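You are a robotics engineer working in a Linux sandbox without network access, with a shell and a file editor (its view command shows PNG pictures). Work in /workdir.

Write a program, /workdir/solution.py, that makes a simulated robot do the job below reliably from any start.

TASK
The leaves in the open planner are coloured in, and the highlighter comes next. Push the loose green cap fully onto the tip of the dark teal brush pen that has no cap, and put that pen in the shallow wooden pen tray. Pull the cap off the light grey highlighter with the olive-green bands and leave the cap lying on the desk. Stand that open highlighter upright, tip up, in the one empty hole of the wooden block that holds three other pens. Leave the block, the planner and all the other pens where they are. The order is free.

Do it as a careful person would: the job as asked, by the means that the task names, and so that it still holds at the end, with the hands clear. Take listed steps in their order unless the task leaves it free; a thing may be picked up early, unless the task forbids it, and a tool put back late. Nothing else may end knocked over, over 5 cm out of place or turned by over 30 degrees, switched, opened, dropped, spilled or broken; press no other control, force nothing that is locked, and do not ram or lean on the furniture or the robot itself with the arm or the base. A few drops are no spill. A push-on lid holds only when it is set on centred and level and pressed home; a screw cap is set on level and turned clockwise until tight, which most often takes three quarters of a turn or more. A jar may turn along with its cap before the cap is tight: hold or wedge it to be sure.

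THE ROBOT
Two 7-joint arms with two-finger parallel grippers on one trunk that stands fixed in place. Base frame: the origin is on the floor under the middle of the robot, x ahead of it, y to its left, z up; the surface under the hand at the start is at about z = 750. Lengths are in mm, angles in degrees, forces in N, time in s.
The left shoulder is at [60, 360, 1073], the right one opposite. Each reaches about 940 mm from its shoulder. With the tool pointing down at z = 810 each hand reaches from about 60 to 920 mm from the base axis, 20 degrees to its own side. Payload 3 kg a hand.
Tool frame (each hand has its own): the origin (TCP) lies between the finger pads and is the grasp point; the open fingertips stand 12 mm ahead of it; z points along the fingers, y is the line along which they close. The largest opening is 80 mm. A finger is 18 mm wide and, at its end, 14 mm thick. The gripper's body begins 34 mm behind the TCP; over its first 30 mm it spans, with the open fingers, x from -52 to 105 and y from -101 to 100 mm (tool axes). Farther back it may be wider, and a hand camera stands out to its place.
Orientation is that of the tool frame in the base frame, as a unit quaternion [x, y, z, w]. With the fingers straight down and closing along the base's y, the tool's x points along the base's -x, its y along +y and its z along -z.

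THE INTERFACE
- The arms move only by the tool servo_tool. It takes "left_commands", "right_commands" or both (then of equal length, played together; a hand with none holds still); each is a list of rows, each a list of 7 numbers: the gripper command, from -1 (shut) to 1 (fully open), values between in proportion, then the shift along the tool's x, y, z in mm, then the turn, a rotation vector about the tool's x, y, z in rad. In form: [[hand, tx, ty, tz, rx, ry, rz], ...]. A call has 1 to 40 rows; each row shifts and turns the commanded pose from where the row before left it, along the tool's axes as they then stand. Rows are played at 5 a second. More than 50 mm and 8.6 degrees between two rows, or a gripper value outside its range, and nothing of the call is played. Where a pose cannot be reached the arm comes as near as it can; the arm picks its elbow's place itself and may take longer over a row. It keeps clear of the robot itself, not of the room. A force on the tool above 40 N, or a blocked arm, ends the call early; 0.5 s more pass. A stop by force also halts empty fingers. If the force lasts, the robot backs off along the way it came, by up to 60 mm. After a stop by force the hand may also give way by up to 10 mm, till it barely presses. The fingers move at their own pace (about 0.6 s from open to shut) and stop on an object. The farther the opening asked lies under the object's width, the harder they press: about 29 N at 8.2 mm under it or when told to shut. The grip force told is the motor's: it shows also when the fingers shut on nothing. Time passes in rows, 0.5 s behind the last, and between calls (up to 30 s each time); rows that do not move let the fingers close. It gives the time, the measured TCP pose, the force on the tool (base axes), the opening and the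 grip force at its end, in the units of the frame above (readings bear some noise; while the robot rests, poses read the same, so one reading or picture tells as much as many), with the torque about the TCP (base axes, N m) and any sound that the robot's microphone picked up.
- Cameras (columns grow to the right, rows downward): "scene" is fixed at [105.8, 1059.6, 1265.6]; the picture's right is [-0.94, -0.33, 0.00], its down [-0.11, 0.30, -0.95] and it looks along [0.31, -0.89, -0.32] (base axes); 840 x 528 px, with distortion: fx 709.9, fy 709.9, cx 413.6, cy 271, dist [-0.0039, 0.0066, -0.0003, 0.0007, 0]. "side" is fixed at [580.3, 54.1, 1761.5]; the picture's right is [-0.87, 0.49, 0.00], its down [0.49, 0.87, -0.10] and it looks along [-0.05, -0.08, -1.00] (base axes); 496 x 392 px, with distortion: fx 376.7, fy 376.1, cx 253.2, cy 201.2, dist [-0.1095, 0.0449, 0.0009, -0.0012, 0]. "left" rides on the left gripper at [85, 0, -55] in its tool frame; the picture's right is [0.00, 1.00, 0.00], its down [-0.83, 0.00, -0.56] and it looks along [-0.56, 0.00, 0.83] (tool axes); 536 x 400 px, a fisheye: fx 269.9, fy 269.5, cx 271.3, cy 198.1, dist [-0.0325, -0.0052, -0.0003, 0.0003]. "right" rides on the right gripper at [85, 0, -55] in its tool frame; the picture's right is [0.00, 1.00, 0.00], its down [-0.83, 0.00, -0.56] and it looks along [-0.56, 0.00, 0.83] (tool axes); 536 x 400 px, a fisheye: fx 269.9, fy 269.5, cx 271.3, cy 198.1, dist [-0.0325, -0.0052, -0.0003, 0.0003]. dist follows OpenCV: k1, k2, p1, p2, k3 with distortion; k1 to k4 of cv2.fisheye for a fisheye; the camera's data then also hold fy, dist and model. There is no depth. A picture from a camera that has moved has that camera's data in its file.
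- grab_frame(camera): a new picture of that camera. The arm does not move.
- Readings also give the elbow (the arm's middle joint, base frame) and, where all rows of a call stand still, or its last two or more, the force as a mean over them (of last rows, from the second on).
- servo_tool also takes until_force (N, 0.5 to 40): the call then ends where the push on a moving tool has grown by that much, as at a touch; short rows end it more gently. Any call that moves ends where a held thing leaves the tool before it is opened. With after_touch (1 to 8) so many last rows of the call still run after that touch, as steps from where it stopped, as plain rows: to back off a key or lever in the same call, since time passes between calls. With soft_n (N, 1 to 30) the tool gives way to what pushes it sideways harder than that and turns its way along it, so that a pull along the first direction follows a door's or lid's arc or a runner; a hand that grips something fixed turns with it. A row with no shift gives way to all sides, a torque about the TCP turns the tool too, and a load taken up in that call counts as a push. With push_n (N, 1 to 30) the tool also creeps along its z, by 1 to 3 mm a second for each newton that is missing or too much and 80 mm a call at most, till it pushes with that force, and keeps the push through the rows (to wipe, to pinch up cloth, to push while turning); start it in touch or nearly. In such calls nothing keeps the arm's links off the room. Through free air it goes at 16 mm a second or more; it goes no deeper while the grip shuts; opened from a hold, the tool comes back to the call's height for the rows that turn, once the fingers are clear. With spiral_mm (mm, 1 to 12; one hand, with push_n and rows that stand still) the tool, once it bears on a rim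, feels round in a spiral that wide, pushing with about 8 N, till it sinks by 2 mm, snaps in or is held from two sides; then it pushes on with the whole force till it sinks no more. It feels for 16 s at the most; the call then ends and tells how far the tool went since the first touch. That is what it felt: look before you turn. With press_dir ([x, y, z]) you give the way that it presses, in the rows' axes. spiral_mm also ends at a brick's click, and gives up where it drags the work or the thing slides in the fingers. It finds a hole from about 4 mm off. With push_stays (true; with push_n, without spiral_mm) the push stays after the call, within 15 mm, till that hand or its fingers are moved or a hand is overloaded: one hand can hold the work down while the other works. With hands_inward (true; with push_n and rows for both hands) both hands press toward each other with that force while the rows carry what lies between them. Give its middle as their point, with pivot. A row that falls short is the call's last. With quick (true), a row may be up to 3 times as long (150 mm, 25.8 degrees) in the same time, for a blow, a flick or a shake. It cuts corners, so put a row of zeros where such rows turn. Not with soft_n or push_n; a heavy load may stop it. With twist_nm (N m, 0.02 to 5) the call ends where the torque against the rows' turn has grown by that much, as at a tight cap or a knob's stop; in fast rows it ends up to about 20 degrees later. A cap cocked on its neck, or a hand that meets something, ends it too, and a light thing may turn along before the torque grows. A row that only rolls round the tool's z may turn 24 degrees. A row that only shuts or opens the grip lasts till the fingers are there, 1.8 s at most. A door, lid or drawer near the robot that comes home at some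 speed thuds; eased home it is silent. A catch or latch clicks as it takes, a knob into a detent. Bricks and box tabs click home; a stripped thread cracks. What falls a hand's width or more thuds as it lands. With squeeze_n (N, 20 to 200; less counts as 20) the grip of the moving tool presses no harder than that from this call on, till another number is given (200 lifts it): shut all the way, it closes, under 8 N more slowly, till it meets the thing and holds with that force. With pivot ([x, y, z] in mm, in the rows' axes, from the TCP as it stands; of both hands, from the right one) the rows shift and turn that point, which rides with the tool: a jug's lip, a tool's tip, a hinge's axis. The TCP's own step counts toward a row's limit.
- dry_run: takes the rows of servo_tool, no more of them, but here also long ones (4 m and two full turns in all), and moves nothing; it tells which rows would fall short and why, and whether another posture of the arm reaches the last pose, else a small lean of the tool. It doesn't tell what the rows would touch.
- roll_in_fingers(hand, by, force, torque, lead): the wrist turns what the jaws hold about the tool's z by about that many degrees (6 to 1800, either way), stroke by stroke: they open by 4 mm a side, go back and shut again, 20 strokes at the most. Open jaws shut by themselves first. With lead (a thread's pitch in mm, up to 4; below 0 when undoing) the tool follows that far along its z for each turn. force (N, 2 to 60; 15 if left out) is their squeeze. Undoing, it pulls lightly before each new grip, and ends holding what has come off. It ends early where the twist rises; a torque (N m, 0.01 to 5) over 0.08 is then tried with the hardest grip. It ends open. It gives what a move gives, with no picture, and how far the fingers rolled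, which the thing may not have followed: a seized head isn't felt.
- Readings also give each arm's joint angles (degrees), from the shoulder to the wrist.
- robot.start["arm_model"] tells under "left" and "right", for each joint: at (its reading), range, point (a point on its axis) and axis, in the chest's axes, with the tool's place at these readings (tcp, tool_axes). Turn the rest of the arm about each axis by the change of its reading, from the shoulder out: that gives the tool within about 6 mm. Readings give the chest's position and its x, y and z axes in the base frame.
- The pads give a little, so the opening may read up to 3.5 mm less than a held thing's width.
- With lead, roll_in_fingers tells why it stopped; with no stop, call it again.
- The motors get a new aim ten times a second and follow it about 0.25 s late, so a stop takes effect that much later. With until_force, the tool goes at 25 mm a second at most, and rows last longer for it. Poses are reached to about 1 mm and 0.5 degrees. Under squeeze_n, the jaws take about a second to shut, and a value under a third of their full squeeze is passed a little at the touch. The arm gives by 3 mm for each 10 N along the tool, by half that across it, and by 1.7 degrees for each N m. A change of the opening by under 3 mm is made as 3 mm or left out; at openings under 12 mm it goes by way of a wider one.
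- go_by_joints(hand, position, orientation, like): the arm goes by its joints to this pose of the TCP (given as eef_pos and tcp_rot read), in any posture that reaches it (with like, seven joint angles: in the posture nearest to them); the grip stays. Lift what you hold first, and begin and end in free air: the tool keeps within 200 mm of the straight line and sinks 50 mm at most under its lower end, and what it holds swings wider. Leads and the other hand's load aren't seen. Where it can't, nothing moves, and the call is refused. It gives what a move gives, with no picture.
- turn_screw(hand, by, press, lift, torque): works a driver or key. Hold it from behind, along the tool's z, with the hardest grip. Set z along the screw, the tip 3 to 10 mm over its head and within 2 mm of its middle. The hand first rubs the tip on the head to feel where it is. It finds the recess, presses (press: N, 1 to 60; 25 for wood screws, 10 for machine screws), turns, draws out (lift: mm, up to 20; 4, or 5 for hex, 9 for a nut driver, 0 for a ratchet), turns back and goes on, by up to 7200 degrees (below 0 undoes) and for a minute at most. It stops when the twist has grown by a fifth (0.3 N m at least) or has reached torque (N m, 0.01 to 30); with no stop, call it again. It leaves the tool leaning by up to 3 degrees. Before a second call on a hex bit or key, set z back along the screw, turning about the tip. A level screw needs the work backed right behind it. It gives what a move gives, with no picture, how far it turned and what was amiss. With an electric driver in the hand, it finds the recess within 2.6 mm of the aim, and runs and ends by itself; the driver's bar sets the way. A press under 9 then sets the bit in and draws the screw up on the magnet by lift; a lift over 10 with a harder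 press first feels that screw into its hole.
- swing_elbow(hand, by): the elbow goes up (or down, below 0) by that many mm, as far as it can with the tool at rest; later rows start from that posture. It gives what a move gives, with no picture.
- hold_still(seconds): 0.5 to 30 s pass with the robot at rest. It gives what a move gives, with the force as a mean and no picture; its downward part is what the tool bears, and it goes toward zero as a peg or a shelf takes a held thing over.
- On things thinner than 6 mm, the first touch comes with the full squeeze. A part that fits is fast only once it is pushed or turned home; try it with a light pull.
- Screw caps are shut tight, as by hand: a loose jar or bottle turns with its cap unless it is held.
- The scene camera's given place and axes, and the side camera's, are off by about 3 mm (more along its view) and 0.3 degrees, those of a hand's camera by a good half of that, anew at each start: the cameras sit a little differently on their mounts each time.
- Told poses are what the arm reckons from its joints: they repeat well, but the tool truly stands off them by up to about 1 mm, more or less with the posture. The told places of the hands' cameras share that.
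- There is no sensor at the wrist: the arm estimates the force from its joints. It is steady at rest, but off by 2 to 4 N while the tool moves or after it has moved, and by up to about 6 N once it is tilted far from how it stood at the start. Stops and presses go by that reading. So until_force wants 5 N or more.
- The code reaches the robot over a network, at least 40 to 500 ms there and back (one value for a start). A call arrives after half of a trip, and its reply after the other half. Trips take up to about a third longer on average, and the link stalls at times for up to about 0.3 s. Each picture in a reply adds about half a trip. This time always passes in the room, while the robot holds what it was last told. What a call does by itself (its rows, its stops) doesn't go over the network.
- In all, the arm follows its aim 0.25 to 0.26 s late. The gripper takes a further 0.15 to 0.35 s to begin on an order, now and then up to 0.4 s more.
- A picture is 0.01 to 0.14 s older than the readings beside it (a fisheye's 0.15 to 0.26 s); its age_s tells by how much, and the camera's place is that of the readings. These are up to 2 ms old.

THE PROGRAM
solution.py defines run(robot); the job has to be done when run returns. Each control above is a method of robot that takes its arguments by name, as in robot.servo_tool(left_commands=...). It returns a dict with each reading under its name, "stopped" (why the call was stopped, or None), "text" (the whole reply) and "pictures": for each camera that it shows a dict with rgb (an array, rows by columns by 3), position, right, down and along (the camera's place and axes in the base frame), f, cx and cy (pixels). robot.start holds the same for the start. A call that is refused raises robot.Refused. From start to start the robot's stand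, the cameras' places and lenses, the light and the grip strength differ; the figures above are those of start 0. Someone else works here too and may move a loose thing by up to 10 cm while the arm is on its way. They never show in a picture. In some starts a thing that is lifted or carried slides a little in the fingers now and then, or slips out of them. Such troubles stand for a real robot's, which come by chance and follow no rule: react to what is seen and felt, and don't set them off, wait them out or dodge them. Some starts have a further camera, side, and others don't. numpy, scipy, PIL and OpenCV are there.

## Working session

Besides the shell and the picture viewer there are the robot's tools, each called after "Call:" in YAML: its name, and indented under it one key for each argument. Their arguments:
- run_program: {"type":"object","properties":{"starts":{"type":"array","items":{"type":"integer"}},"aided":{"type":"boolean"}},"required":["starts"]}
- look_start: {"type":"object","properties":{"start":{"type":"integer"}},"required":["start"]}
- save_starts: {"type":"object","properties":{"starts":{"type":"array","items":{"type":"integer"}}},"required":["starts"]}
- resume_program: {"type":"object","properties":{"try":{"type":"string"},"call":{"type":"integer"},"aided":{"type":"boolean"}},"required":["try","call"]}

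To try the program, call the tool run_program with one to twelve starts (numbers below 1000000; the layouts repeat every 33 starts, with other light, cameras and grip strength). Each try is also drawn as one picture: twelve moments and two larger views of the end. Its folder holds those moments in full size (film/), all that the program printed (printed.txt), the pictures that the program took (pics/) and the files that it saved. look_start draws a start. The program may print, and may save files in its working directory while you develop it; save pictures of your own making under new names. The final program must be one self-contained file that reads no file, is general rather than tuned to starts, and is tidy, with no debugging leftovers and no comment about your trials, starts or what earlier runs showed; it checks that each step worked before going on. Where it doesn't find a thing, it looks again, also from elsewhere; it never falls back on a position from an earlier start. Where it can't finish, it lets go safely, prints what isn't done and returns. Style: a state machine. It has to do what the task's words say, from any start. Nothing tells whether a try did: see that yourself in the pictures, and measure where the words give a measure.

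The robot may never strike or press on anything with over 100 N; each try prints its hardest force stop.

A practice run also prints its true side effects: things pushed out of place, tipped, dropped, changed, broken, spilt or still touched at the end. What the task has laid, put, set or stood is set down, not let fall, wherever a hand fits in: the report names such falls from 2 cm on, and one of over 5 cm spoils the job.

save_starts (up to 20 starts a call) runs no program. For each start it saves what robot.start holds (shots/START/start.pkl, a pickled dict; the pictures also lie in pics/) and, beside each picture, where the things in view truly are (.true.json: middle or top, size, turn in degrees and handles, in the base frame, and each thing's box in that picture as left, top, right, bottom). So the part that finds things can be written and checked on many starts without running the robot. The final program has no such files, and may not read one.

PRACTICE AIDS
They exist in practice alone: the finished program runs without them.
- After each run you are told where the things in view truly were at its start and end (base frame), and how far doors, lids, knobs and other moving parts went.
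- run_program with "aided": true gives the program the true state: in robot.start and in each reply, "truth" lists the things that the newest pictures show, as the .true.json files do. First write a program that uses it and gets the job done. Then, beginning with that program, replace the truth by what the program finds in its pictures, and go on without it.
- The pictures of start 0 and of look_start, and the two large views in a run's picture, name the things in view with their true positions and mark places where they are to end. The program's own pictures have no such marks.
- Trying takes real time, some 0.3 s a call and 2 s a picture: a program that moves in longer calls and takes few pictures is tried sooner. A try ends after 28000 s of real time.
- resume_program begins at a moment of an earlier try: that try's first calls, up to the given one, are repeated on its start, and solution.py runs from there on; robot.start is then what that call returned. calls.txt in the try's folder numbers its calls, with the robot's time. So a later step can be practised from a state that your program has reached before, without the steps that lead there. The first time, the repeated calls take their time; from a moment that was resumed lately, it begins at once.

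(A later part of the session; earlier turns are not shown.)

```bash
cd /workdir && ls && ls dev src runs && cat src/p0_head.py && cat src/p1_vision.py
```

```text
dev
pics
runs
shots
solution.py
src
start0
view
dev:
b1.py
c1.py
camcheck.py
ex1.py
ex2.py
ex3.py
ex4.py
ex5.py
fing.py
k1.py
kin.py
lib0.py
lib1.py
mock.py
mos.py
sheet.py
t0.py
t1.py
t2.py
t3.py
t4.py
t5.py
t6.py
tab.py
tab2.py
v0.py

runs:
003_start0
004_start0
005_start0
006_start0
007_start1
007_start2
007_start3
007_start4
007_start5
007_start6
008_start2
008_start6
009_start0
010_start10
010_start6
010_start7
010_start8
011_start10
011_start6
011_start7
011_start8

src:
p0_head.py
p1_vision.py
"""Cap the brush pen and lay it in the tray; uncap the highlighter and stand it in the block.

Lengths are in mm, angles in degrees, forces in N.
"""
from collections import namedtuple

import cv2
import numpy as np
from scipy.optimize import least_squares
from scipy.spatial.transform import Rotation

DESK = 750.0
UP = np.array([0.0, 0.0, 1.0])
SIDES = ("left", "right")


# ---------------------------------------------------------------- geometry

def unit(vector):
    return vector / (np.linalg.norm(vector, axis=-1, keepdims=True) + 1e-9)


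def level(azimuth):
    """The level unit vector with this azimuth."""
    return np.array([np.cos(np.radians(azimuth)), np.sin(np.radians(azimuth)), 0.0])


def azimuth_of(vector):
    return np.degrees(np.arctan2(vector[1], vector[0]))


def wrap(angle):
    return (angle + 180.0) % 360.0 - 180.0


def turn(rotation_vector):
    return Rotation.from_rotvec(rotation_vector, degrees=True).as_matrix()


def attitude(heading, pitch=0.0, lean=0.0):
    """Axes with z down and x at the heading; pitch lifts x, lean rolls about the heading."""
    return Rotation.from_euler("ZXY", [heading, lean, -pitch], degrees=True).as_matrix() * [1, -1, -1]


def angles_of(axes):
    """Heading, pitch and lean: the inverse of attitude()."""
    heading, lean, pitch = Rotation.from_matrix(axes * [1, -1, -1]).as_euler("ZXY", degrees=True)
    return np.array([heading, -pitch, lean])


class Pose:
    """A place and three axes, the columns of a matrix."""

    def __init__(self, place=(0.0, 0.0, 0.0), axes=np.eye(3)):
        self.place = np.array(place, float)
        self.axes = np.array(axes, float)

    def __mul__(self, other):
        return Pose(self.outer(other.place), self.axes @ other.axes)

    def inverse(self):
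        return Pose(self.inner(np.zeros(3)), self.axes.T)

    def outer(self, points):
        return np.asarray(points) @ self.axes.T + self.place

    def inner(self, points):
        return (np.asarray(points) - self.place) @ self.axes

    def along(self, distance):
        """The point at this distance along the x axis."""
        return self.place + distance * self.axes[:, 0]

    def shifted(self, shift):
        return Pose(self.place + shift, self.axes)

    def nudged(self, change):
        """Shifted along and turned about its own axes."""
        return self * Pose(change[:3], turn(change[3:6]))


# ---------------------------------------------------------------- pictures

# The range of each paint in log R/G, log G/B and log brightness against the desk.
PAINTS = {
    "teal": ((-1.0, -0.19), (-0.2, 0.14), (-2.4, -0.05)),
    "green": ((-0.22, -0.07), (0.19, 0.6), (-1.7, 0.1)),
    "brush": ((-0.1, 0.02), (0.03, 0.3), (-1.6, -0.3)),
    "grey": ((-0.09, 0.08), (-0.1, 0.18), (-0.65, 0.3)),
    "band": ((-0.05, 0.08), (0.33, 0.85), (-1.3, 0.3)),
    "slate": ((-0.16, -0.04), (-0.12, 0.06), (-1.1, -0.15)),
    "wood": ((0.13, 0.36), (0.3, 0.8), (-0.7, 0.6)),
    "dark": ((-1.0, 1.0), (-1.0, 1.5), (-9.0, -0.7)),
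}
PAINT_FADE = np.array([0.08, 0.1, 0.3])
DESK_TINT = np.array([0.21, 0.48])

Hand = namedtuple("Hand", "pose opening load")


def hand_boxes(opening):
    """Boxes in the tool frame that hide what lies behind them: body, pads and finger links."""
    half = opening / 2
    boxes = [((-32, -100, -100), (31, 100, -36))]
    for low, high in (((-10, half, -11), (10, half + 16, 13)), ((-10, half + 9, -40), (11, half + 29, -5))):
        boxes += [(low, high), ((low[0], -high[1], low[2]), (high[0], -low[1], high[2]))]
    return boxes


class View:
    """A picture from a hand's camera, with a map of how well each pixel matches each paint."""

    def __init__(self, side, picture, camera, hands):
        self.side, self.camera, self.hands = side, camera, hands
        self.focal = np.array([picture["f"], picture["fy"]])
        self.centre = np.array([picture["cx"], picture["cy"]])
        self.bend = np.r_[picture["dist"][3::-1], 1.0]
        self.rgb = cv2.GaussianBlur(np.asarray(picture["rgb"], np.float32), (0, 0), 0.7)
        self.maps = self._paint_maps()

    def _paint_maps(self):
        logs = np.log(self.rgb + 4)
        tone = np.dstack([-np.diff(logs, axis=2), logs.mean(axis=2)])
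        glare = self.rgb[..., 0] > 247
        desk = (np.abs(tone[..., :2] - DESK_TINT) < (0.17, 0.25)).all(axis=2) & (tone[..., 2] > 4) & ~glare
        tone -= np.median(tone[desk], axis=0) - np.r_[DESK_TINT, 0] if desk.mean() > 0.02 else (0, 0, 4.8)
        tone[glare, 0] = 0.45 * tone[glare, 1]
        maps = {}
        for name, ranges in PAINTS.items():
            low, high = np.transpose(ranges)
            maps[name] = np.clip(1 - np.maximum(low - tone, tone - high) / PAINT_FADE, 0, 1).prod(axis=2)
        maps["thing"] = (1 - maps["wood"]) * np.clip((0.2 - tone[..., 2]) / 0.3, 0, 1)
        slope = sum(cv2.Sobel(logs, -1, k, 1 - k, scale=0.125) ** 2 for k in (0, 1)).mean(axis=2)
        maps["edge"] = slope / (slope + 0.04 ** 2)
        return {name: image.astype(np.float32) for name, image in maps.items()}

    def project(self, points, camera=None):
        rays = (camera or self.camera).inner(points)
        aside = np.hypot(rays[..., :1], rays[..., 1:2]) + 1e-9
        angle = np.arctan2(aside, rays[..., 2:])
        return rays[..., :2] / aside * angle * np.polyval(self.bend, angle ** 2) * self.focal + self.centre

    def paint_at(self, paint, points):
        return sample(self.maps[paint], self.project(points))

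    def sees(self, points, through=None):
        """Which points lie in the picture, hidden neither by a hand nor by its load (but for hand `through`)."""
        pixels = self.project(points)
        seen = ((pixels > 2) & (pixels < np.array(self.rgb.shape[1::-1]) - 3)).all(axis=-1)
        seen &= unit(self.camera.inner(points))[..., 2] > 0.52
        for side, hand in self.hands.items():
            blinds = [(hand.pose, box) for box in hand_boxes(hand.opening)]
            if hand.load and side != through:
                rod = hand.load.shape
                blinds.append((hand.pose * hand.load.pose, ((rod.rear, -7, -5), (rod.front, 7, 5))))
            for frame, (low, high) in blinds:
                eye = frame.inner(self.camera.place)
                rays = frame.inner(points) - eye + 1e-9
                first, second = (low - eye) / rays, (high - eye) / rays
                enter, leave = np.minimum(first, second).max(axis=-1), np.maximum(first, second).min(axis=-1)
                seen &= (enter > leave) | (enter > 1) | (leave < 0)
        return seen

    def pixel_size(self, point):
        return np.linalg.norm(point - self.camera.place) / self.focal[0]


def sample(image, pixels):
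    pixels = np.asarray(pixels, np.float32)
    return cv2.remap(image, pixels[..., 0], pixels[..., 1], cv2.INTER_LINEAR)


def grid(xs, ys, z):
    """Points on a level plane, as an array of len(xs) by len(ys)."""
    return np.stack(np.meshgrid(xs, ys, [z], indexing="ij"), axis=-1)[:, :, 0].astype(float)


# ---------------------------------------------------------------- shapes
#
# A shape gives, in its own frame and for a camera at `eye`,
#   probes: groups of points that show a paint (weight above 0) or don't (below 0),
#   marks:  points on its outline, each with the direction across the outline.
# Its key is the point and paint from which a search over a whole picture starts, `rest` the
# height of its origin over the desk, and `grain` the step of that search.

Probe = namedtuple("Probe", "paint weight points")


class Rod:
    """A pen or a cap: a radius and paints along its x axis."""

    rest, grain, slack = 10.0, 2.0, (4, 3, 6, 0, 4, 3)

    def __init__(self, name, profile, paints, key, girth_slack=0.01):
        self.name, self.profile, self.paints, self.girth_slack = name, profile, paints, girth_slack
        self.key = next((np.array([key, 0.0, 0.0]), paint) for low, high, paint in paints if low <= key <= high)
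        self.stations, self.radii = np.transpose(profile)
        self.rear, self.front = self.stations[[0, -1]]

    def capped(self, name, cap, middle, key):
        """This pen with the middle of a cap at the given station."""
        mouth = middle + cap.rear
        profile = [(s, r) for s, r in self.profile if s <= mouth] + [(s + middle + 0.01, r) for s, r in cap.profile]
        paints = [(low, min(high, mouth), paint) for low, high, paint in self.paints if low < mouth]
        paints += [(low + middle, high + middle, paint) for low, high, paint in cap.paints]
        return Rod(name, profile, paints, key, cap.girth_slack)

    def radius(self, station):
        return np.interp(station, self.stations, self.radii)

    def _surface(self, eye, stations, across, extra=0.0):
        """Points on the side that faces the eye; across runs from -1 to 1 between the outlines."""
        facing = unit(eye * [0, 1, 1])
        sideways = np.cross([1, 0, 0], facing)
        stations = np.asarray(stations, float)[:, None]
        radius = self.radius(stations) + extra
        return np.vstack([stations * [1, 0, 0] + radius * (k * sideways + np.sqrt(1 - k * k) * facing)
                          for k in across])

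    def _end(self, eye, outward, beyond=0.0):
        """Where the outline crosses the axis at the rear (outward -1) or the front (1)."""
        stations, rims = np.tile(self.stations, 2), np.r_[self.radii, -self.radii]
        last = np.argmax(outward * np.arctan2(stations - eye[0], np.hypot(*eye[1:]) - rims))
        return np.array([[stations[last] + outward * beyond, 0, 0]]) + rims[last] * unit(eye * [0, 1, 1])

    def probes(self, eye, pixel):
        margin = 0.8 + 1.2 * pixel
        groups = []
        for low, high, paint in self.paints:
            count = int(np.clip((high - low) / 4, 2, 24))
            stations = low + (high - low) * (np.arange(count) + 0.5) / count
            weight = np.sqrt(high - low)
            groups.append(Probe(paint, weight, self._surface(eye, stations, (-0.5, 0, 0.5))))
            groups.append(Probe(paint, -0.7 * weight, self._surface(eye, stations, (-1, 1), margin)))
        for outward, paint in ((-1, self.paints[0][2]), (1, self.paints[-1][2])):
            groups.append(Probe(paint, -4.0, np.vstack([self._end(eye, outward, margin + k) for k in (0, 2, 5)])))
        outline = self._surface(eye, np.linspace(self.rear + 1, self.front - 1, 24), (-1, 1))
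        groups.append(Probe("edge", 0.5 * sum(max(group.weight, 0) for group in groups), outline))
        return groups

    def marks(self, eye):
        # Stations at even steps in the picture, and none at a shoulder.
        distance = np.hypot(*eye[1:])
        bearings = np.arctan2([self.rear + 2 - eye[0], self.front - 2 - eye[0]], distance)
        stations = eye[0] + distance * np.tan(np.arange(*bearings, 0.015))
        stations = stations[np.abs(self.radius(stations + 1.5) - self.radius(stations - 1.5)) < 0.75]
        sides = self._surface(eye, stations, (-1, 1))
        rings = [a[1] for a, b in zip(self.paints, self.paints[1:]) if a[2] != b[2] and a[1] == b[0]]
        crossings = np.vstack(3 * [self._end(eye, -1), self._end(eye, 1)] + [self._surface(eye, rings, (-0.3, 0, 0.3))])
        return np.vstack([sides, crossings]), np.vstack([unit(sides * [0, 1, 1]), [[1, 0, 0]] * len(crossings)])


def rectangle(half_x, half_y, z, count, middle_x=0.0):
    """Points round a level rectangle, each with its outward direction."""
    points, directions = [], []
    for k in np.linspace(-1, 1, count + 2)[1:-1]:
        for sign in (-1, 1):
            points += [(middle_x + sign * half_x, k * half_y, z), (middle_x + k * half_x, sign * half_y, z)]
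            directions += [(sign, 0, 0), (0, sign, 0)]
    return np.array(points), np.array(directions, float)


class Tray:
    """The shallow pen tray, its x axis along the pens."""

    name, rest, grain, slack, girth_slack = "pen tray", 0.0, 4.0, (4, 4, 0, 0, 0, 1.5), 0.0
    half, wall, floor, top = np.array([104.0, 125.0]), 5.0, 5.0, 16.0
    key = (np.array([101.0, 122.0, 16.0]), "edge")

    def ring(self, outside, count=10):
        return rectangle(*(self.half + outside), self.top, count)

    def probes(self, eye, pixel):
        return [Probe("edge", 1.0, self.ring(0)[0]), Probe("edge", 1.0, self.ring(-self.wall)[0]),
                Probe("wood", 1.0, self.ring(-self.wall / 2)[0]), Probe("edge", -1.0, self.ring(10)[0]),
                Probe("wood", 0.5, self.ring(22)[0])]

    def marks(self, eye):
        return [np.vstack(pair) for pair in zip(self.ring(0, 14), self.ring(-self.wall, 14))]


class Block:
    """The wooden block, its x axis along the row of holes and toward the empty one."""

    name, rest, grain, slack, girth_slack = "wooden block", 0.0, 2.5, (3, 3, 0, 0, 0, 3), 0.0
    half, top, depth, pen_top = np.array([56.0, 23.0]), 58.0, 54.0, 140.0
    hole, hole_half, pens = np.array([39.0, 0.0, 58.0]), 7.0, (-39.0, -13.0, 13.0)
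    key = (hole, "dark")

    def rim(self, outside, count):
        return rectangle(self.hole_half + outside, self.hole_half + outside, self.top, count, self.hole[0])

    def probes(self, eye, pixel):
        shafts = np.array([(x, 0, z) for x in self.pens for z in np.linspace(self.top + 8, self.pen_top - 6, 7)])
        beside = np.cross(UP, unit((eye - shafts) * [1, 1, 0]))
        return [Probe("dark", 1.0, self.rim(-3.5, 2)[0]), Probe("thing", 2.0, shafts),
                Probe("wood", 1.0, self.rim(3.5, 3)[0]), Probe("edge", 1.0, self.rim(0, 3)[0]),
                Probe("edge", 1.0, np.vstack([shafts - 5.5 * beside, shafts + 5.5 * beside])),
                Probe("wood", 1.0, rectangle(*(self.half - 5), self.top, 6)[0]),
                Probe("edge", 0.5, rectangle(*self.half, self.top, 6)[0])]

    def marks(self, eye):
        return [np.vstack(pair) for pair in zip(self.rim(0, 5), rectangle(*self.half, self.top, 3))]

    def solid(self):
        """Points on the block and its pens, to keep the hands away from."""
        pens = [(x, 0, z) for x in self.pens for z in np.linspace(self.top, self.pen_top, 9)]
        return np.vstack([rectangle(*self.half, z, 9)[0] for z in (15, 35, self.top)] + [pens])


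PEN = Rod("brush pen",
          [(-89, 3.9), (-45, 4.95), (0, 5.05), (51, 5.05), (51.1, 4.25), (62, 4.25), (63.5, 4.4), (77.6, 2.6),
           (77.7, 2.45), (84, 1.6), (89.2, 0.35)],
          [(-89, -75, "teal"), (-75, 51, "teal"), (51, 77.6, "teal"), (77.6, 89.2, "brush")], key=0)
PEN_CAP = Rod("green cap", [(-24, 6.7), (0, 6.5), (22, 6.1), (23.6, 5.5)],
              [(-24, -7.2, "teal"), (-7.2, 23.6, "green")], key=8, girth_slack=0.04)
MARKER = Rod("open highlighter",
             [(-62.5, 3.8), (-59.5, 4.9), (-52, 5.35), (37.2, 5.5), (37.3, 4.35), (45, 4.35), (52, 3.65), (55, 3.1),
              (55.1, 2.05), (63, 1.6)],
             [(-62.5, 10, "grey"), (10, 15.4, "band"), (15.4, 19.1, "grey"), (19.1, 24.5, "band"),
              (24.5, 28, "grey"), (28, 33.5, "band"), (33.5, 55, "grey"), (55, 63, "band")], key=22)
MARKER_CAP = Rod("highlighter's cap", [(-18, 5.75), (18, 5.55)], [(-18, 10, "slate"), (13.5, 18, "slate")],
                 key=-4, girth_slack=0.02)
PEN_CAP_SEAT, MARKER_CAP_SEAT = 75.0, 55.4
CAPPED_PEN = PEN.capped("capped brush pen", PEN_CAP, PEN_CAP_SEAT, key=83)
CAPPED_MARKER = MARKER.capped("highlighter", MARKER_CAP, MARKER_CAP_SEAT, key=22)
TRAY, BLOCK = Tray(), Block()


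# ---------------------------------------------------------------- fitting shapes to pictures

# A shape with a guess at its pose (in the base frame, or in the tool frame of `hand`) and the
# slack of that guess: shifts along and turns about the shape's own axes.
Guess = namedtuple("Guess", "shape pose slack hand", defaults=[None])
Edges = namedtuple("Edges", "points outward pixels normals weights")
Sighting = namedtuple("Sighting", "view guess pose score share edges")

CAMERA_SLACK = np.array([1.5, 1.5, 1.5, 0.2, 0.2, 0.2, 0.25])  # the last: pixels by which outlines swell


def carrier(view, guess):
    return view.hands[guess.hand].pose if guess.hand else Pose()


def visible(view, guess, pose, points):
    """A held thing lies midway between the pads, wherever the camera's error seems to put it."""
    if guess.hand:
        pose = Pose(pose.place * [1, 0, 1], pose.axes)
    return view.sees((carrier(view, guess) * pose).outer(points), through=guess.hand)


def credit(groups):
    return sum(max(group.weight, 0) for group in groups) + 1e-6


def visible_probes(view, guess, pose):
    """The probes that the camera can see, and their share of all."""
    placed = carrier(view, guess) * pose
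    groups = guess.shape.probes(placed.inner(view.camera.place), view.pixel_size(placed.place))
    seen = np.split(visible(view, guess, pose, np.vstack([group.points for group in groups])),
                    np.cumsum([len(group.points) for group in groups]))
    kept = [Probe(g.paint, g.weight * mask.mean(), g.points[mask]) for g, mask in zip(groups, seen) if mask.any()]
    return kept, credit(kept) / credit(groups)


def match(view, groups, pose, changes):
    """For each change of the pose, how well the picture shows the probes: 1 at best."""
    turns = turn(changes[:, 3:6])
    total = np.zeros(len(changes))
    for group in groups:
        points = pose.outer(group.points @ turns.transpose(0, 2, 1) + changes[:, None, :3])
        total += group.weight * view.paint_at(group.paint, points).mean(axis=1)
    return total / credit(groups)


def settle(view, guess):
    """The pose near the guess that matches the picture best, by ever narrower random sampling."""
    random = np.random.default_rng(0)
    start = carrier(view, guess) * guess.pose
    mean, spread = np.zeros(6), np.eye(6)
    for _ in range(14):
        groups, _ = visible_probes(view, guess, guess.pose.nudged(mean * guess.slack))
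        tries = random.multivariate_normal(mean, spread, 400)
        merit = match(view, groups, start, tries * guess.slack) - 0.006 * (tries ** 2).sum(axis=1)
        best = tries[np.argsort(-merit)[:25]]
        mean, spread = best.mean(axis=0), 0.7 * np.cov(best.T) + 0.3 * spread
    return guess.pose.nudged(mean * guess.slack)


def find_edges(view, guess, pose):
    """For each visible mark, the strongest edge near where the pose puts it."""
    placed = carrier(view, guess) * pose
    points, across = guess.shape.marks(placed.inner(view.camera.place))
    seen = visible(view, guess, pose, points)
    pixels = view.project(placed.outer(points))
    normals = unit(view.project(placed.outer(points + 0.1 * across)) - pixels)
    steps = np.arange(-5.0, 5.1, 0.25)
    colours = sample(view.rgb, pixels[:, None] + steps[:, None] * normals[:, None])
    slope = np.linalg.norm(colours[:, 4:] - colours[:, :-4], axis=2)
    steps = steps[2:-2]
    peak = np.argmax(slope * np.exp(-(steps / 3.0) ** 2 / 2), axis=1)
    near = np.abs(steps - steps[peak, None]) <= 1.5
    strength = (slope * near).max(axis=1)
    crest = np.maximum(slope - 0.6 * strength[:, None], 0) * near + 1e-9
    pixels = pixels + ((crest * steps).sum(axis=1) / crest.sum(axis=1))[:, None] * normals
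    outward = across[:, 0] == 0
    return Edges(*(column[seen] for column in (points, outward, pixels, normals, strength / (strength + 15))))


def fuse(sightings, cameras_err=True):
    """The poses that explain the edges of all the sightings at once, one for each shape."""
    guesses = {s.guess.shape: s.guess for s in sightings}
    sides = sorted({s.view.side for s in sightings}) if cameras_err else []
    slack = np.array([np.r_[g.slack, g.shape.girth_slack] for g in guesses.values()] + [CAMERA_SLACK] * len(sides))

    def changes_of(x):
        return dict(zip([*guesses, *sides], x.reshape(slack.shape) * slack))

    def misfit(x, softness):
        changes, parts = changes_of(x), [x]
        for view, guess, *_, edges in sightings:
            change, error = changes[guess.shape], changes.get(view.side, np.zeros(7))
            pose = carrier(view, guess) * guesses[guess.shape].pose.nudged(change)
            points = pose.outer(edges.points * (1 + change[6] * np.array([0, 1, 1])))
            off = ((view.project(points, view.camera.nudged(error)) - edges.pixels) * edges.normals).sum(axis=1)
            off += error[6] * edges.outward
            parts.append(edges.weights * np.sign(off) * softness * np.sqrt(np.log1p((off / softness) ** 2)) / 0.8)
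        return np.concatenate(parts)

    x = np.zeros(slack.size)
    for softness in (6.0, 0.8):
        x = least_squares(misfit, x, args=(softness,), max_nfev=15).x
    return {shape: guess.pose.nudged(changes_of(x)[shape]) for shape, guess in guesses.items()}


def sight(view, guess, wider=1.0):
    """Look for a shape near a guess in one picture."""
    loose = guess._replace(slack=np.hypot(wider * np.array(guess.slack), [1.5, 1.5, 1.0, 0, 0.2, 0.2]))
    pose = settle(view, loose)
    for _ in range(2):
        near = loose._replace(pose=pose, slack=np.minimum(loose.slack, 3))
        pose = fuse([Sighting(view, near, pose, 0, 0, find_edges(view, guess, pose))], False)[guess.shape]
    groups, share = visible_probes(view, guess, pose)
    score = match(view, groups, carrier(view, guess) * pose, np.zeros((1, 6)))[0]
    return Sighting(view, guess, pose, score, share, find_edges(view, guess, pose))


def scan(view, shape, count=3):
    """Sightings of a shape lying or standing anywhere on the desk in a picture, the best first."""
    key, paint = shape.key
    span = np.arange(-400, 400, shape.grain)
    cells = grid(view.camera.place[0] + span, view.camera.place[1] + span, DESK + shape.rest + key[2])
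    seeds = cells[view.paint_at(paint, cells) > 0.4]
    seeds = seeds[view.sees(seeds) & (np.linalg.norm(seeds - view.camera.place, axis=1) < 520)]
    if not len(seeds):
        return []
    seeds = np.random.default_rng(0).permutation(seeds)[:4000]
    groups = shape.probes(400 * UP, 1.0)
    sparse = [g._replace(points=g.points[::len(g.points) // 6 + 1]) for g in groups if g.weight > 0][:4]
    reach = max(np.linalg.norm(g.points - key, axis=1).max() for g in groups)
    changes = []
    for heading in np.arange(0, 360, np.degrees(2 * shape.grain / reach)):
        tries = np.hstack([seeds - turn(heading * UP) @ key, np.tile(heading * UP, (len(seeds), 1))])
        changes.append(tries[np.argsort(-match(view, sparse, Pose(), tries))[:60]])
    changes = np.vstack(changes)
    merit = match(view, groups, Pose(), changes)
    found = []
    while len(found) < count and merit.max() > 0.3:
        best = changes[np.argmax(merit)]
        found.append(sight(view, Guess(shape, Pose().nudged(best), shape.slack)))
        same = (np.linalg.norm(changes[:, :2] - best[:2], axis=1) < 15) & (np.abs(wrap(changes[:, 5] - best[5])) < 30)
        merit[same] = 0
    return sorted(found, key=lambda s: -s.score * np.sqrt(s.share))
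```

```bash
cd /workdir && cat dev/t0.py dev/t6.py dev/lib1.py dev/ex5.py dev/mock.py
```

```text
import sys,pickle,glob,time,json,os
src=''.join(open(f'/workdir/src/{p}.py').read() for p in('p0_head','p1_vision','p2_find') if os.path.exists(f'/workdir/src/{p}.py'))
exec(compile(src,'src','exec'))
np.set_printoptions(precision=2,suppress=True,linewidth=170)
def load(f):
    d=pickle.load(open(f if f[0]=='/' else f'/workdir/runs/{f}.pkl','rb')); t=d.get('truth') or []
    if isinstance(t,dict): t=t['things']
    st=d['state']; hands={s:Hand(Pose(st[s+'_eef_pos'],Rotation.from_quat(st[s+'_tcp_rot']).as_matrix()),st[s+'_opening'],None) for s in SIDES}
    side=d.get('cam') or min(SIDES,key=lambda s:np.linalg.norm(hands[s].pose.place-d['pic']['position']))
    p=d['pic']; cam=Pose(hands[side].pose.outer([85,0,-55]),np.transpose([p[k] for k in('right','down','along')]))
    v=View(side,p,cam,hands); v.T={x['name']:x for x in t}; v.raw=p['rgb']; v.name=f
    return v
def shot(k,side):
    d=pickle.load(open(f'/workdir/shots/{k}/start.pkl','rb')); t=json.load(open(f'/workdir/shots/{k}/pics/000_{side}.true.json'))
    pickle.dump(dict(state=d,pic=d['pictures'][side],cam=side,truth=t),open('/tmp/x%d.pkl'%os.getpid(),'wb')); v=load('/tmp/x%d.pkl'%os.getpid()); v.name=f'{k}/{side}'; return v
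def draw(v,sights,sc=3,pad=14,box=None,text=''):
    P=np.vstack([s.edges.pixels for s in sights if len(s.edges.pixels)] or [np.array([[200,200.],[300,300]])])
    x0,y0=np.maximum(P.min(0)-pad,0).astype(int); x1,y1=(P.max(0)+pad).astype(int)
    if box: x0,y0,x1,y1=box
    im=cv2.resize(np.ascontiguousarray(v.raw[y0:y1,x0:x1,::-1]),None,fx=sc,fy=sc,interpolation=cv2.INTER_CUBIC)
    im=(255*(im/255.)**0.75).astype(np.uint8)
    for s in sights:
        Q=v.project((carrier(v,s.guess)*s.pose).outer(s.edges.points))
        for q,p in zip(Q,s.edges.pixels):
            cv2.circle(im,tuple(int(k) for k in (p-[x0,y0]+.5)*sc),1,(0,255,255),-1)
            cv2.circle(im,tuple(int(k) for k in (q-[x0,y0]+.5)*sc),1,(0,0,255),-1)
    cv2.putText(im,text,(2,12),0,0.4,(255,0,255),1)
    return im
def tile(ims,name,W=1700):
    rows=[[]];w=0
    for i in ims:
        if w+i.shape[1]>W and rows[-1]: rows.append([]);w=0
        rows[-1].append(i);w+=i.shape[1]+2
    R=[]
    for r in rows:
        H=max(i.shape[0] for i in r); x=np.hstack([np.pad(i,((0,H-i.shape[0]+2),(0,2),(0,0))) for i in r]); R.append(x)
    W=max(r.shape[1] for r in R); cv2.imwrite(f'/workdir/view/{name}.png',np.vstack([np.pad(r,((0,0),(0,W-r.shape[1]),(0,0))) for r in R]))
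LIE=(5,5,5,0,4,5); HELD=(5,0.8,3,0,5,0.5)
def cases(k):
    r=f'011_start{k}/'
    out=[]
    def lying(f,shape,name,az,sl=0):
        v=load(r+f)
        if name in v.T: out.append((v,Guess(shape,Pose(v.T[name]['centre'],attitude(az,sl)),LIE)))
    def held(f,*items):
        v=load(r+f)
        for shape,hand,x,z in items: out.append((v,Guess(shape,Pose((x,0,z)),HELD,hand)))
    for f in('pen_far','pen_near','ovR'): lying(f,PEN,'sage brush pen',106,8)
    for f in('cap_far','cap_near'): lying(f,PEN_CAP,'sage pen cap',61)
    for f in('hl_far','hl_near'): lying(f,CAPPED_MARKER,'olive highlighter',180)
    lying('lay1',MARKER_CAP,'olive highlighter cap',180)
    lying('tray3',CAPPED_PEN,'sage brush pen',180)
    P=(PEN,'right',-35,6);C=(PEN_CAP,'left',-5,8);M=(CAPPED_MARKER,'left',-18,6);O=(MARKER,'left',-18,6)
    held('pen_held',P);held('cap_held',C);held('hl_held',M)
    for f in('j0L','j0R','j1R','j2R','j2L'): held(f,P,C)
    held('j5R',(CAPPED_PEN,'right',-35,6));held('tray2',(CAPPED_PEN,'right',-35,6))
    held('u0L',M);held('u0R',M);held('b0L',O);held('b2L',O);held('b2R',O);held('lay0',(MARKER_CAP,'right',0,4))
    return out
from t0 import *
def off(k): return np.array([0,0,0.]) if k in(0,3,6,9,12,33,36,39) else np.array([-50,-50,0.]) if k in(1,4,7,10,13,15,17,19,21,23,34,37) else np.array([-50,0,0.])
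TR={PEN:((818,-104,767),107),PEN_CAP:((720,49,767),61),CAPPED_MARKER:((468,100,756),180),BLOCK:((570,217,750),90),TRAY:((500,-150,750),0)}
def test(v,k):
    out=v.name.ljust(20)
    for sh,(c,az) in TR.items():
        t=time.time(); F=scan(v,sh); c=np.array(c)+off(k); t=time.time()-t
        g=Guess(sh,Pose(c,turn(az*UP)),sh.slack); share=visible_probes(v,g,g.pose)[1]
        ok=[np.linalg.norm((s.pose.place-c)[:2])<12 and (sh is TRAY or abs(wrap(azimuth_of(s.pose.axes[:,0])-az))<15) for s in F]
        T=[s for s,o in zip(F,ok) if o]; W=[s for s,o in zip(F,ok) if not o]
        out+=f'| {share:.1f} '+(f'T{T[0].score:.2f} ' if T else 'T---- ')+(f'F{W[0].score*W[0].share**.5:.2f}' if W else 'F----')+f' {t:.0f}s'
    print(out)
if __name__=='__main__':
    print(' '*20,[s.name for s in TR])
    for k in(6,7,8,10):
        for f in('ovL','ovR'): test(load(f'011_start{k}/{f}'),k)
    for k in range(0,40,5):
        for s in SIDES: test(shot(k,s),k)
import numpy as np, cv2, json, pickle
from scipy.spatial.transform import Rotation as Rot
UP=np.array([0,0,1.])
DOWN=np.diag([1.,-1,-1])
SH={'left':np.array([60,360.]),'right':np.array([60,-360.])}
def unit(v):
    v=np.asarray(v,float); return v/np.linalg.norm(v)
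def att(h,pitch=0,lean=0):
    return Rot.from_euler('ZXY',[h,lean,-pitch],degrees=True).as_matrix()@DOWN
def angles(hand,p,R):
    h,l,q=Rot.from_matrix(R@DOWN).as_euler('ZXY',degrees=True)
    d=p[:2]-SH[hand]; mid=np.degrees(np.arctan2(d[1],d[0]))+(135 if hand=='left' else 225)
    if q<-45: mid=270 if hand=='left' else 90
    return np.array([mid+(h-mid+180)%360-180,-q,l])
class Rig:
    def __init__(s,robot):
        s.r=robot; s.last=robot.start; s.grip={h:min(1,robot.start[h+'_opening']/40-1) if robot.start[h+'_finger_force']<5 else -1 for h in('left','right')}; s.truth={}; s.note(robot.start); s.n=0
    def note(s,rep):
        if 'left_eef_pos' in rep: s.last=rep
        tr=rep.get('truth') or []
        if isinstance(tr,dict): tr=tr['things']
        for t in tr: s.truth[t['name']]=t
        for l in rep.get('text','').split('\n'):
            if l.startswith('heard'): print('   ',l)
        return rep
    def pose(s,h):
        return np.array(s.last[h+'_eef_pos'],float),Rot.from_quat(s.last[h+'_tcp_rot']).as_matrix()
    def rows(s,h,p,R,n):
        p0,R0=s.pose(h); a0=angles(h,p0,R0); a1=angles(h,p,R); out=[]; Rk=R0
        for k in range(1,n+1):
            Rn=att(*(a0+(a1-a0)*k/n))
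            out.append([s.grip[h],*(Rk.T@(p-p0)/n),*Rot.from_matrix(Rk.T@Rn).as_rotvec()]); Rk=Rn
        return [[float(x) for x in r] for r in out]
    def move(s,step=35,deg=7.5,still=0,**kw):
        T={h:kw.pop(h) for h in('left','right') if h in kw}
        T={h:(np.array(p,float),R) for h,(p,R) in T.items()}
        n=1
        for h,(p,R) in T.items():
            p0,R0=s.pose(h); n=max(n,int(np.ceil(np.linalg.norm(p-p0)/step)),int(np.ceil(np.linalg.norm(angles(h,p,R)-angles(h,p0,R0))/deg)))
        rows={h:s.rows(h,p,R,n)+[[s.grip[h],0,0,0,0,0,0]]*still for h,(p,R) in T.items()}
        for k in range(0,n+still,40):
            rep=s.note(s.r.servo_tool(**{h+'_commands':r[k:k+40] for h,r in rows.items()},**kw))
            if rep['stopped']: print('STOP',rep['stopped'][:50]); break
        for h,(p,R) in T.items():
            p0,R0=s.pose(h); print(' mv',rep['time_s'],h[0],np.round(p),'err',np.round(p0-p,1),round(np.degrees(Rot.from_matrix(R0.T@R).magnitude()),1),'F',rep[h+'_force'],'o',rep[h+'_opening'],'q',np.round(rep[h+'_joint angles']).astype(int))
        return rep
    def shift(s,h,d,**kw):
        p,R=s.pose(h); return s.move(**{h:(p+d,R)},**kw)
    def jaws(s,h,mm,n=5,**kw):
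        s.grip[h]=float(np.clip(mm/40-1,-1,1))
        rep=s.note(s.r.servo_tool(**{h+'_commands':[[s.grip[h],0,0,0,0,0,0]]*n},**kw))
        print(' jaws',h,mm,rep[h+'_opening'],rep[h+'_finger_force'],rep[h+'_force'],rep['stopped'])
        return rep
    def snap(s,cam,name):
        rep=s.note(s.r.grab_frame(camera=cam))
        pickle.dump(dict(pic=rep['pictures'][cam],cam=cam,truth=rep.get('truth'),state={k:v for k,v in s.last.items() if k not in('pictures','truth')}),open(name+'.pkl','wb'))
        return rep['pictures'][cam]
def axis_of(t,near):
    a=np.radians(t['yaw']+90); e=np.radians(90-t['tilt']); v=np.array([np.cos(a)*np.cos(e),np.sin(a)*np.cos(e),np.sin(e)])
    return v*np.sign(v@near)
def show(g,*names):
    for n in names:
        t=g.truth.get(n); print('   TRUTH',n,t and (t.get('centre'),t.get('yaw'),t.get('tilt')))
def hd(v): return np.degrees(np.arctan2(v[1],v[0]))
def hv(a): return np.array([np.cos(np.radians(a)),np.sin(np.radians(a)),0])
def pick(g,h,name,near,s,tag,slope=0,opening=24):
    t=g.truth[name]; c=np.array(t['centre'],float); a=hv(t['yaw']+90); a*=np.sign(a@hv(near)); az=hd(a)
    g.grip[h]=1
    g.move(**{h:(np.r_[np.minimum(c[0]-a[0]*40,740),c[1]-a[1]*40,930],att(az))}); g.snap(h,tag+'_far')
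    t=g.truth[name]; c2=np.array(t['centre'],float)
    if np.linalg.norm(c2-c)>2: print('MOVED',name,c,c2,t['yaw'])
    c=c2; a=hv(t['yaw']+90); a*=np.sign(a@hv(near)); az=hd(a)
    g.move(**{h:(c+[0,0,75]-a*15,att(az))}); g.snap(h,tag+'_near')
    t=g.truth[name]; c2=np.array(t['centre'],float)
    if np.linalg.norm(c2-c)>2: print('MOVED',name,c,c2,t['yaw'])
    c=c2; a=hv(t['yaw']+90); a*=np.sign(a@hv(near)); az=hd(a)
    R=att(az,slope); p=c+R[:,0]*s; z=R[:,2]
    g.grip[h]=opening/40-1
    g.move(**{h:(p-z*30,R)},still=1); g.snap(h,tag+'_hover')
    g.move(**{h:(p-z*12,R)},step=10)
    rep=g.move(**{h:(p-z*1,R)},step=1,until_force=5)
    if rep['stopped']: g.shift(h,-z*0.3)
    g.jaws(h,0,n=6)
    p1,R1=g.pose(h); inhand=R1.T@(c-p1); print('in hand',np.round(inhand,1))
    g.shift(h,UP*40,step=10); g.snap(h,tag+'_held'); show(g,name)
    return inhand
def job(robot):
    g=Rig(robot)
    g.move(left=([560,170,1020],att(180)),right=([600,-180,1020],att(180)))
    g.snap('left','ovL');g.snap('right','ovR');g.snap('scene','ovS')
    off=np.array(g.truth["marker stand's hole"]['top'])-[570,256,0]; off[2]=0
    g.truth.setdefault('sage pen cap',dict(centre=np.array([720,49,767.])+off,yaw=151,tilt=90))
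    for n in('olive highlighter cap','sage brush pen','olive highlighter'): print(n,n in g.truth)
    spot=np.array([655,-150,750])+off
    g.move(left=([520,330,1000],att(180)))
    ip=pick(g,'right','sage brush pen',103,35,'pen',slope=8)
    g.move(right=([620,-300,960],att(90)))
    ic=pick(g,'left','sage pen cap',61,5,'cap')
    g.shift('left',UP*150)
    g.move(left=([580,280,1000],att(270)))
    g.move(left=([580,250,1010],att(270,90)),right=([620,-300,940],att(90,90)))
    RR=att(90,90);RL=att(270,90)
    # rear end at spot
    rear=ip+[-89.5,0,0]; P=spot-RR@rear
    g.move(right=(P+UP*10,RR)); g.snap('right','penup');show(g,'sage brush pen')
    g.move(right=(P-UP*4,RR),step=1,until_force=5)
    pr,Rr=g.pose('right'); tip=pr+Rr@(ip+[89.5,0,0]); print('tip',tip)
    mouth=ic+[-24,0,0]; Q=tip-RL@mouth
    g.move(left=(Q+[0,70,50],RL)); g.snap('left','j0L');g.snap('right','j0R')
    g.move(left=(Q+[0,0,16],RL),step=20);g.move(left=(Q+[0,0,16],RL)); g.snap('left','j1L');g.snap('right','j1R');show(g,'sage brush pen','sage pen cap')
    d=np.array(g.truth['sage brush pen']['centre'])-g.truth['sage pen cap']['centre'];d[2]=0; print('truth off',d)
    g.move(left=(Q+[0,0,3],RL),step=20); g.snap('left','j2L');g.snap('right','j2R');show(g,'sage brush pen','sage pen cap')
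    g.move(left=(Q+[0,0,-42],RL),step=1.5,until_force=5); g.snap('right','j3R');show(g,'sage brush pen','sage pen cap')
    g.jaws('left',26); g.shift('left',UP*40,step=15); g.jaws('left',0); g.shift('left',RL[:,2]*(ic[2]-1))
    g.snap('right','j4R');g.snap('left','j4L');show(g,'sage brush pen','sage pen cap')
    g.shift('left',-UP*20,step=1,until_force=5)
    for k in range(8):
        rep=g.shift('left',-UP*0.8,still=2)
        if rep['left_force'][2]>24 or rep['stopped']: break
    g.shift('left',UP*20,step=10); g.snap('right','j5R');show(g,'sage brush pen','sage pen cap')
    g.move(left=(Q+[0,120,50],RL)); g.move(left=([580,250,1010],RL),right=([620,-300,940],RR))
    g.grip['left']=1
    g.move(left=([580,280,1000],att(270)),right=([620,-300,960],att(90)))
    T=np.array([500,-150,755.])+off
    lane=T+[0,-72,6]; R=att(180); cen=ip+[5,0,0]
    g.move(right=(lane+[60,0,200],R)); g.snap('right','tray1')
    g.move(right=(lane-R@cen+UP*90,R)); g.snap('right','tray2')
    g.move(right=(lane-R@cen+UP*16,R),step=20)
    g.move(right=(lane-R@cen-UP*4,R),step=1,until_force=5)
    g.jaws('right',22); g.shift('right',UP*40,step=15); g.grip['right']=1; g.move(right=(lane+[60,0,170],R)); g.snap('right','tray3');show(g,'sage brush pen','sage pen cap')
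    g.move(right=([620,-300,960],att(90)))
    ih=pick(g,'left','olive highlighter',180,18,'hl')
    g.shift('left',UP*190)
    g.move(left=([580,280,1000],att(270)))
    g.grip['right']=-0.25
    g.move(left=([580,250,1010],RL),right=([620,-300,940],RR))
    J=spot+UP*125
    g.move(left=(J+UP*130,RL));g.move(left=(J,RL))
    C=J+RL@(ih+[56,0,0]); P=C-RR[:,2]*4
    g.move(right=(P-RR[:,2]*50,RR)); g.snap('left','u0L');g.snap('right','u0R');show(g,'olive highlighter','olive highlighter cap')
    g.move(right=(P,RR),step=15); g.jaws('right',0,n=6)
    g.shift('right',UP*14,step=1.5); g.shift('right',UP*26,step=8); g.snap('left','u1L');g.snap('right','u1R');show(g,'olive highlighter','olive highlighter cap')
    g.move(right=([620,-300,960],RR),left=(J+UP*140,RL))
    H=np.array(g.truth["marker stand's hole"]['top'],float)
    g.move(left=([H[0],H[1]+90,1020],RL),right=([620,-300,960],att(90)))
    R=att(180)
    g.move(right=(spot+UP*100,R)); g.snap('right','lay0')
    g.move(right=(spot+UP*22,R),step=25);g.move(right=(spot+UP*8,R),step=1,until_force=5); g.jaws('right',26); g.shift('right',UP*40,step=15); g.grip['right']=1
    g.move(right=(spot+UP*120,R)); g.snap('right','lay1');show(g,'olive highlighter cap')
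    top=np.array([H[0],H[1],808.]); rear=ih+[-62,0,0]; Q=top-RL@rear
    g.move(left=(Q+[35,85,10],RL)); g.snap('left','b0L')
    g.move(left=(Q+[-35,85,10],RL)); g.snap('left','b1L')
    g.move(right=([470,-50,1000],att(205,-30)))
    g.move(right=(top-hv(25)*125+UP*165,att(205,-30)))
    g.move(left=(Q+UP*6,RL),step=20); g.move(left=(Q+UP*6,RL)); g.snap('left','b2L');g.snap('right','b2R');show(g,'olive highlighter')
    g.move(left=(Q-UP*6,RL),step=1,until_force=5)
    g.move(left=(Q-UP*58,RL),step=2,until_force=5); g.snap('right','b3R')
    g.jaws('left',22); g.shift('left',-RL[:,2]*60,step=15); g.grip['left']=1; g.shift('left',UP*80); g.snap('left','b4L');g.snap('right','b4R');show(g,'olive highlighter')

def run(robot):
    import traceback
    try: job(robot)
    except Exception: print(traceback.format_exc())
    print(' '*1500)
import pickle,json,numpy as np,sys,os,runpy
from scipy.spatial.transform import Rotation as Rot
class Mock:
    class Refused(Exception): pass
    def __init__(s,k=0):
        s.start=pickle.load(open(f'/workdir/shots/{k}/start.pkl','rb'));s.st=dict(s.start)
        tr=[]
        for c in('scene','left','right','side'):
            f=f'/workdir/shots/{k}/pics/000_{c}.true.json'
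            if os.path.exists(f):
                t=json.load(open(f)); tr+=t['things'] if isinstance(t,dict) else t
        s.start['truth']=tr
    def servo_tool(s,**kw):
        for h in('left','right'):
            rows=kw.get(h+'_commands')
            if not rows: continue
            assert 1<=len(rows)<=40
            p=np.array(s.st[h+'_eef_pos'],float);R=Rot.from_quat(s.st[h+'_tcp_rot']).as_matrix()
            for r in rows:
                assert -1<=r[0]<=1 and np.linalg.norm(r[1:4])<=50 and np.degrees(np.linalg.norm(r[4:]))<=8.6,r
                p=p+R@r[1:4];R=R@Rot.from_rotvec(r[4:]).as_matrix()
            s.st[h+'_eef_pos']=list(p);s.st[h+'_tcp_rot']=list(Rot.from_matrix(R).as_quat());s.st[h+'_opening']=max(10,rows[-1][0]*40+40)
        return dict(s.st,stopped=None,text='',pictures={})
    def grab_frame(s,camera): return dict(pictures={camera:s.start['pictures'][camera]},text='')
os.makedirs('/tmp/mock',exist_ok=True);f=os.path.abspath(sys.argv[1]);os.chdir('/tmp/mock')
runpy.run_path(f)['run'](Mock())
```

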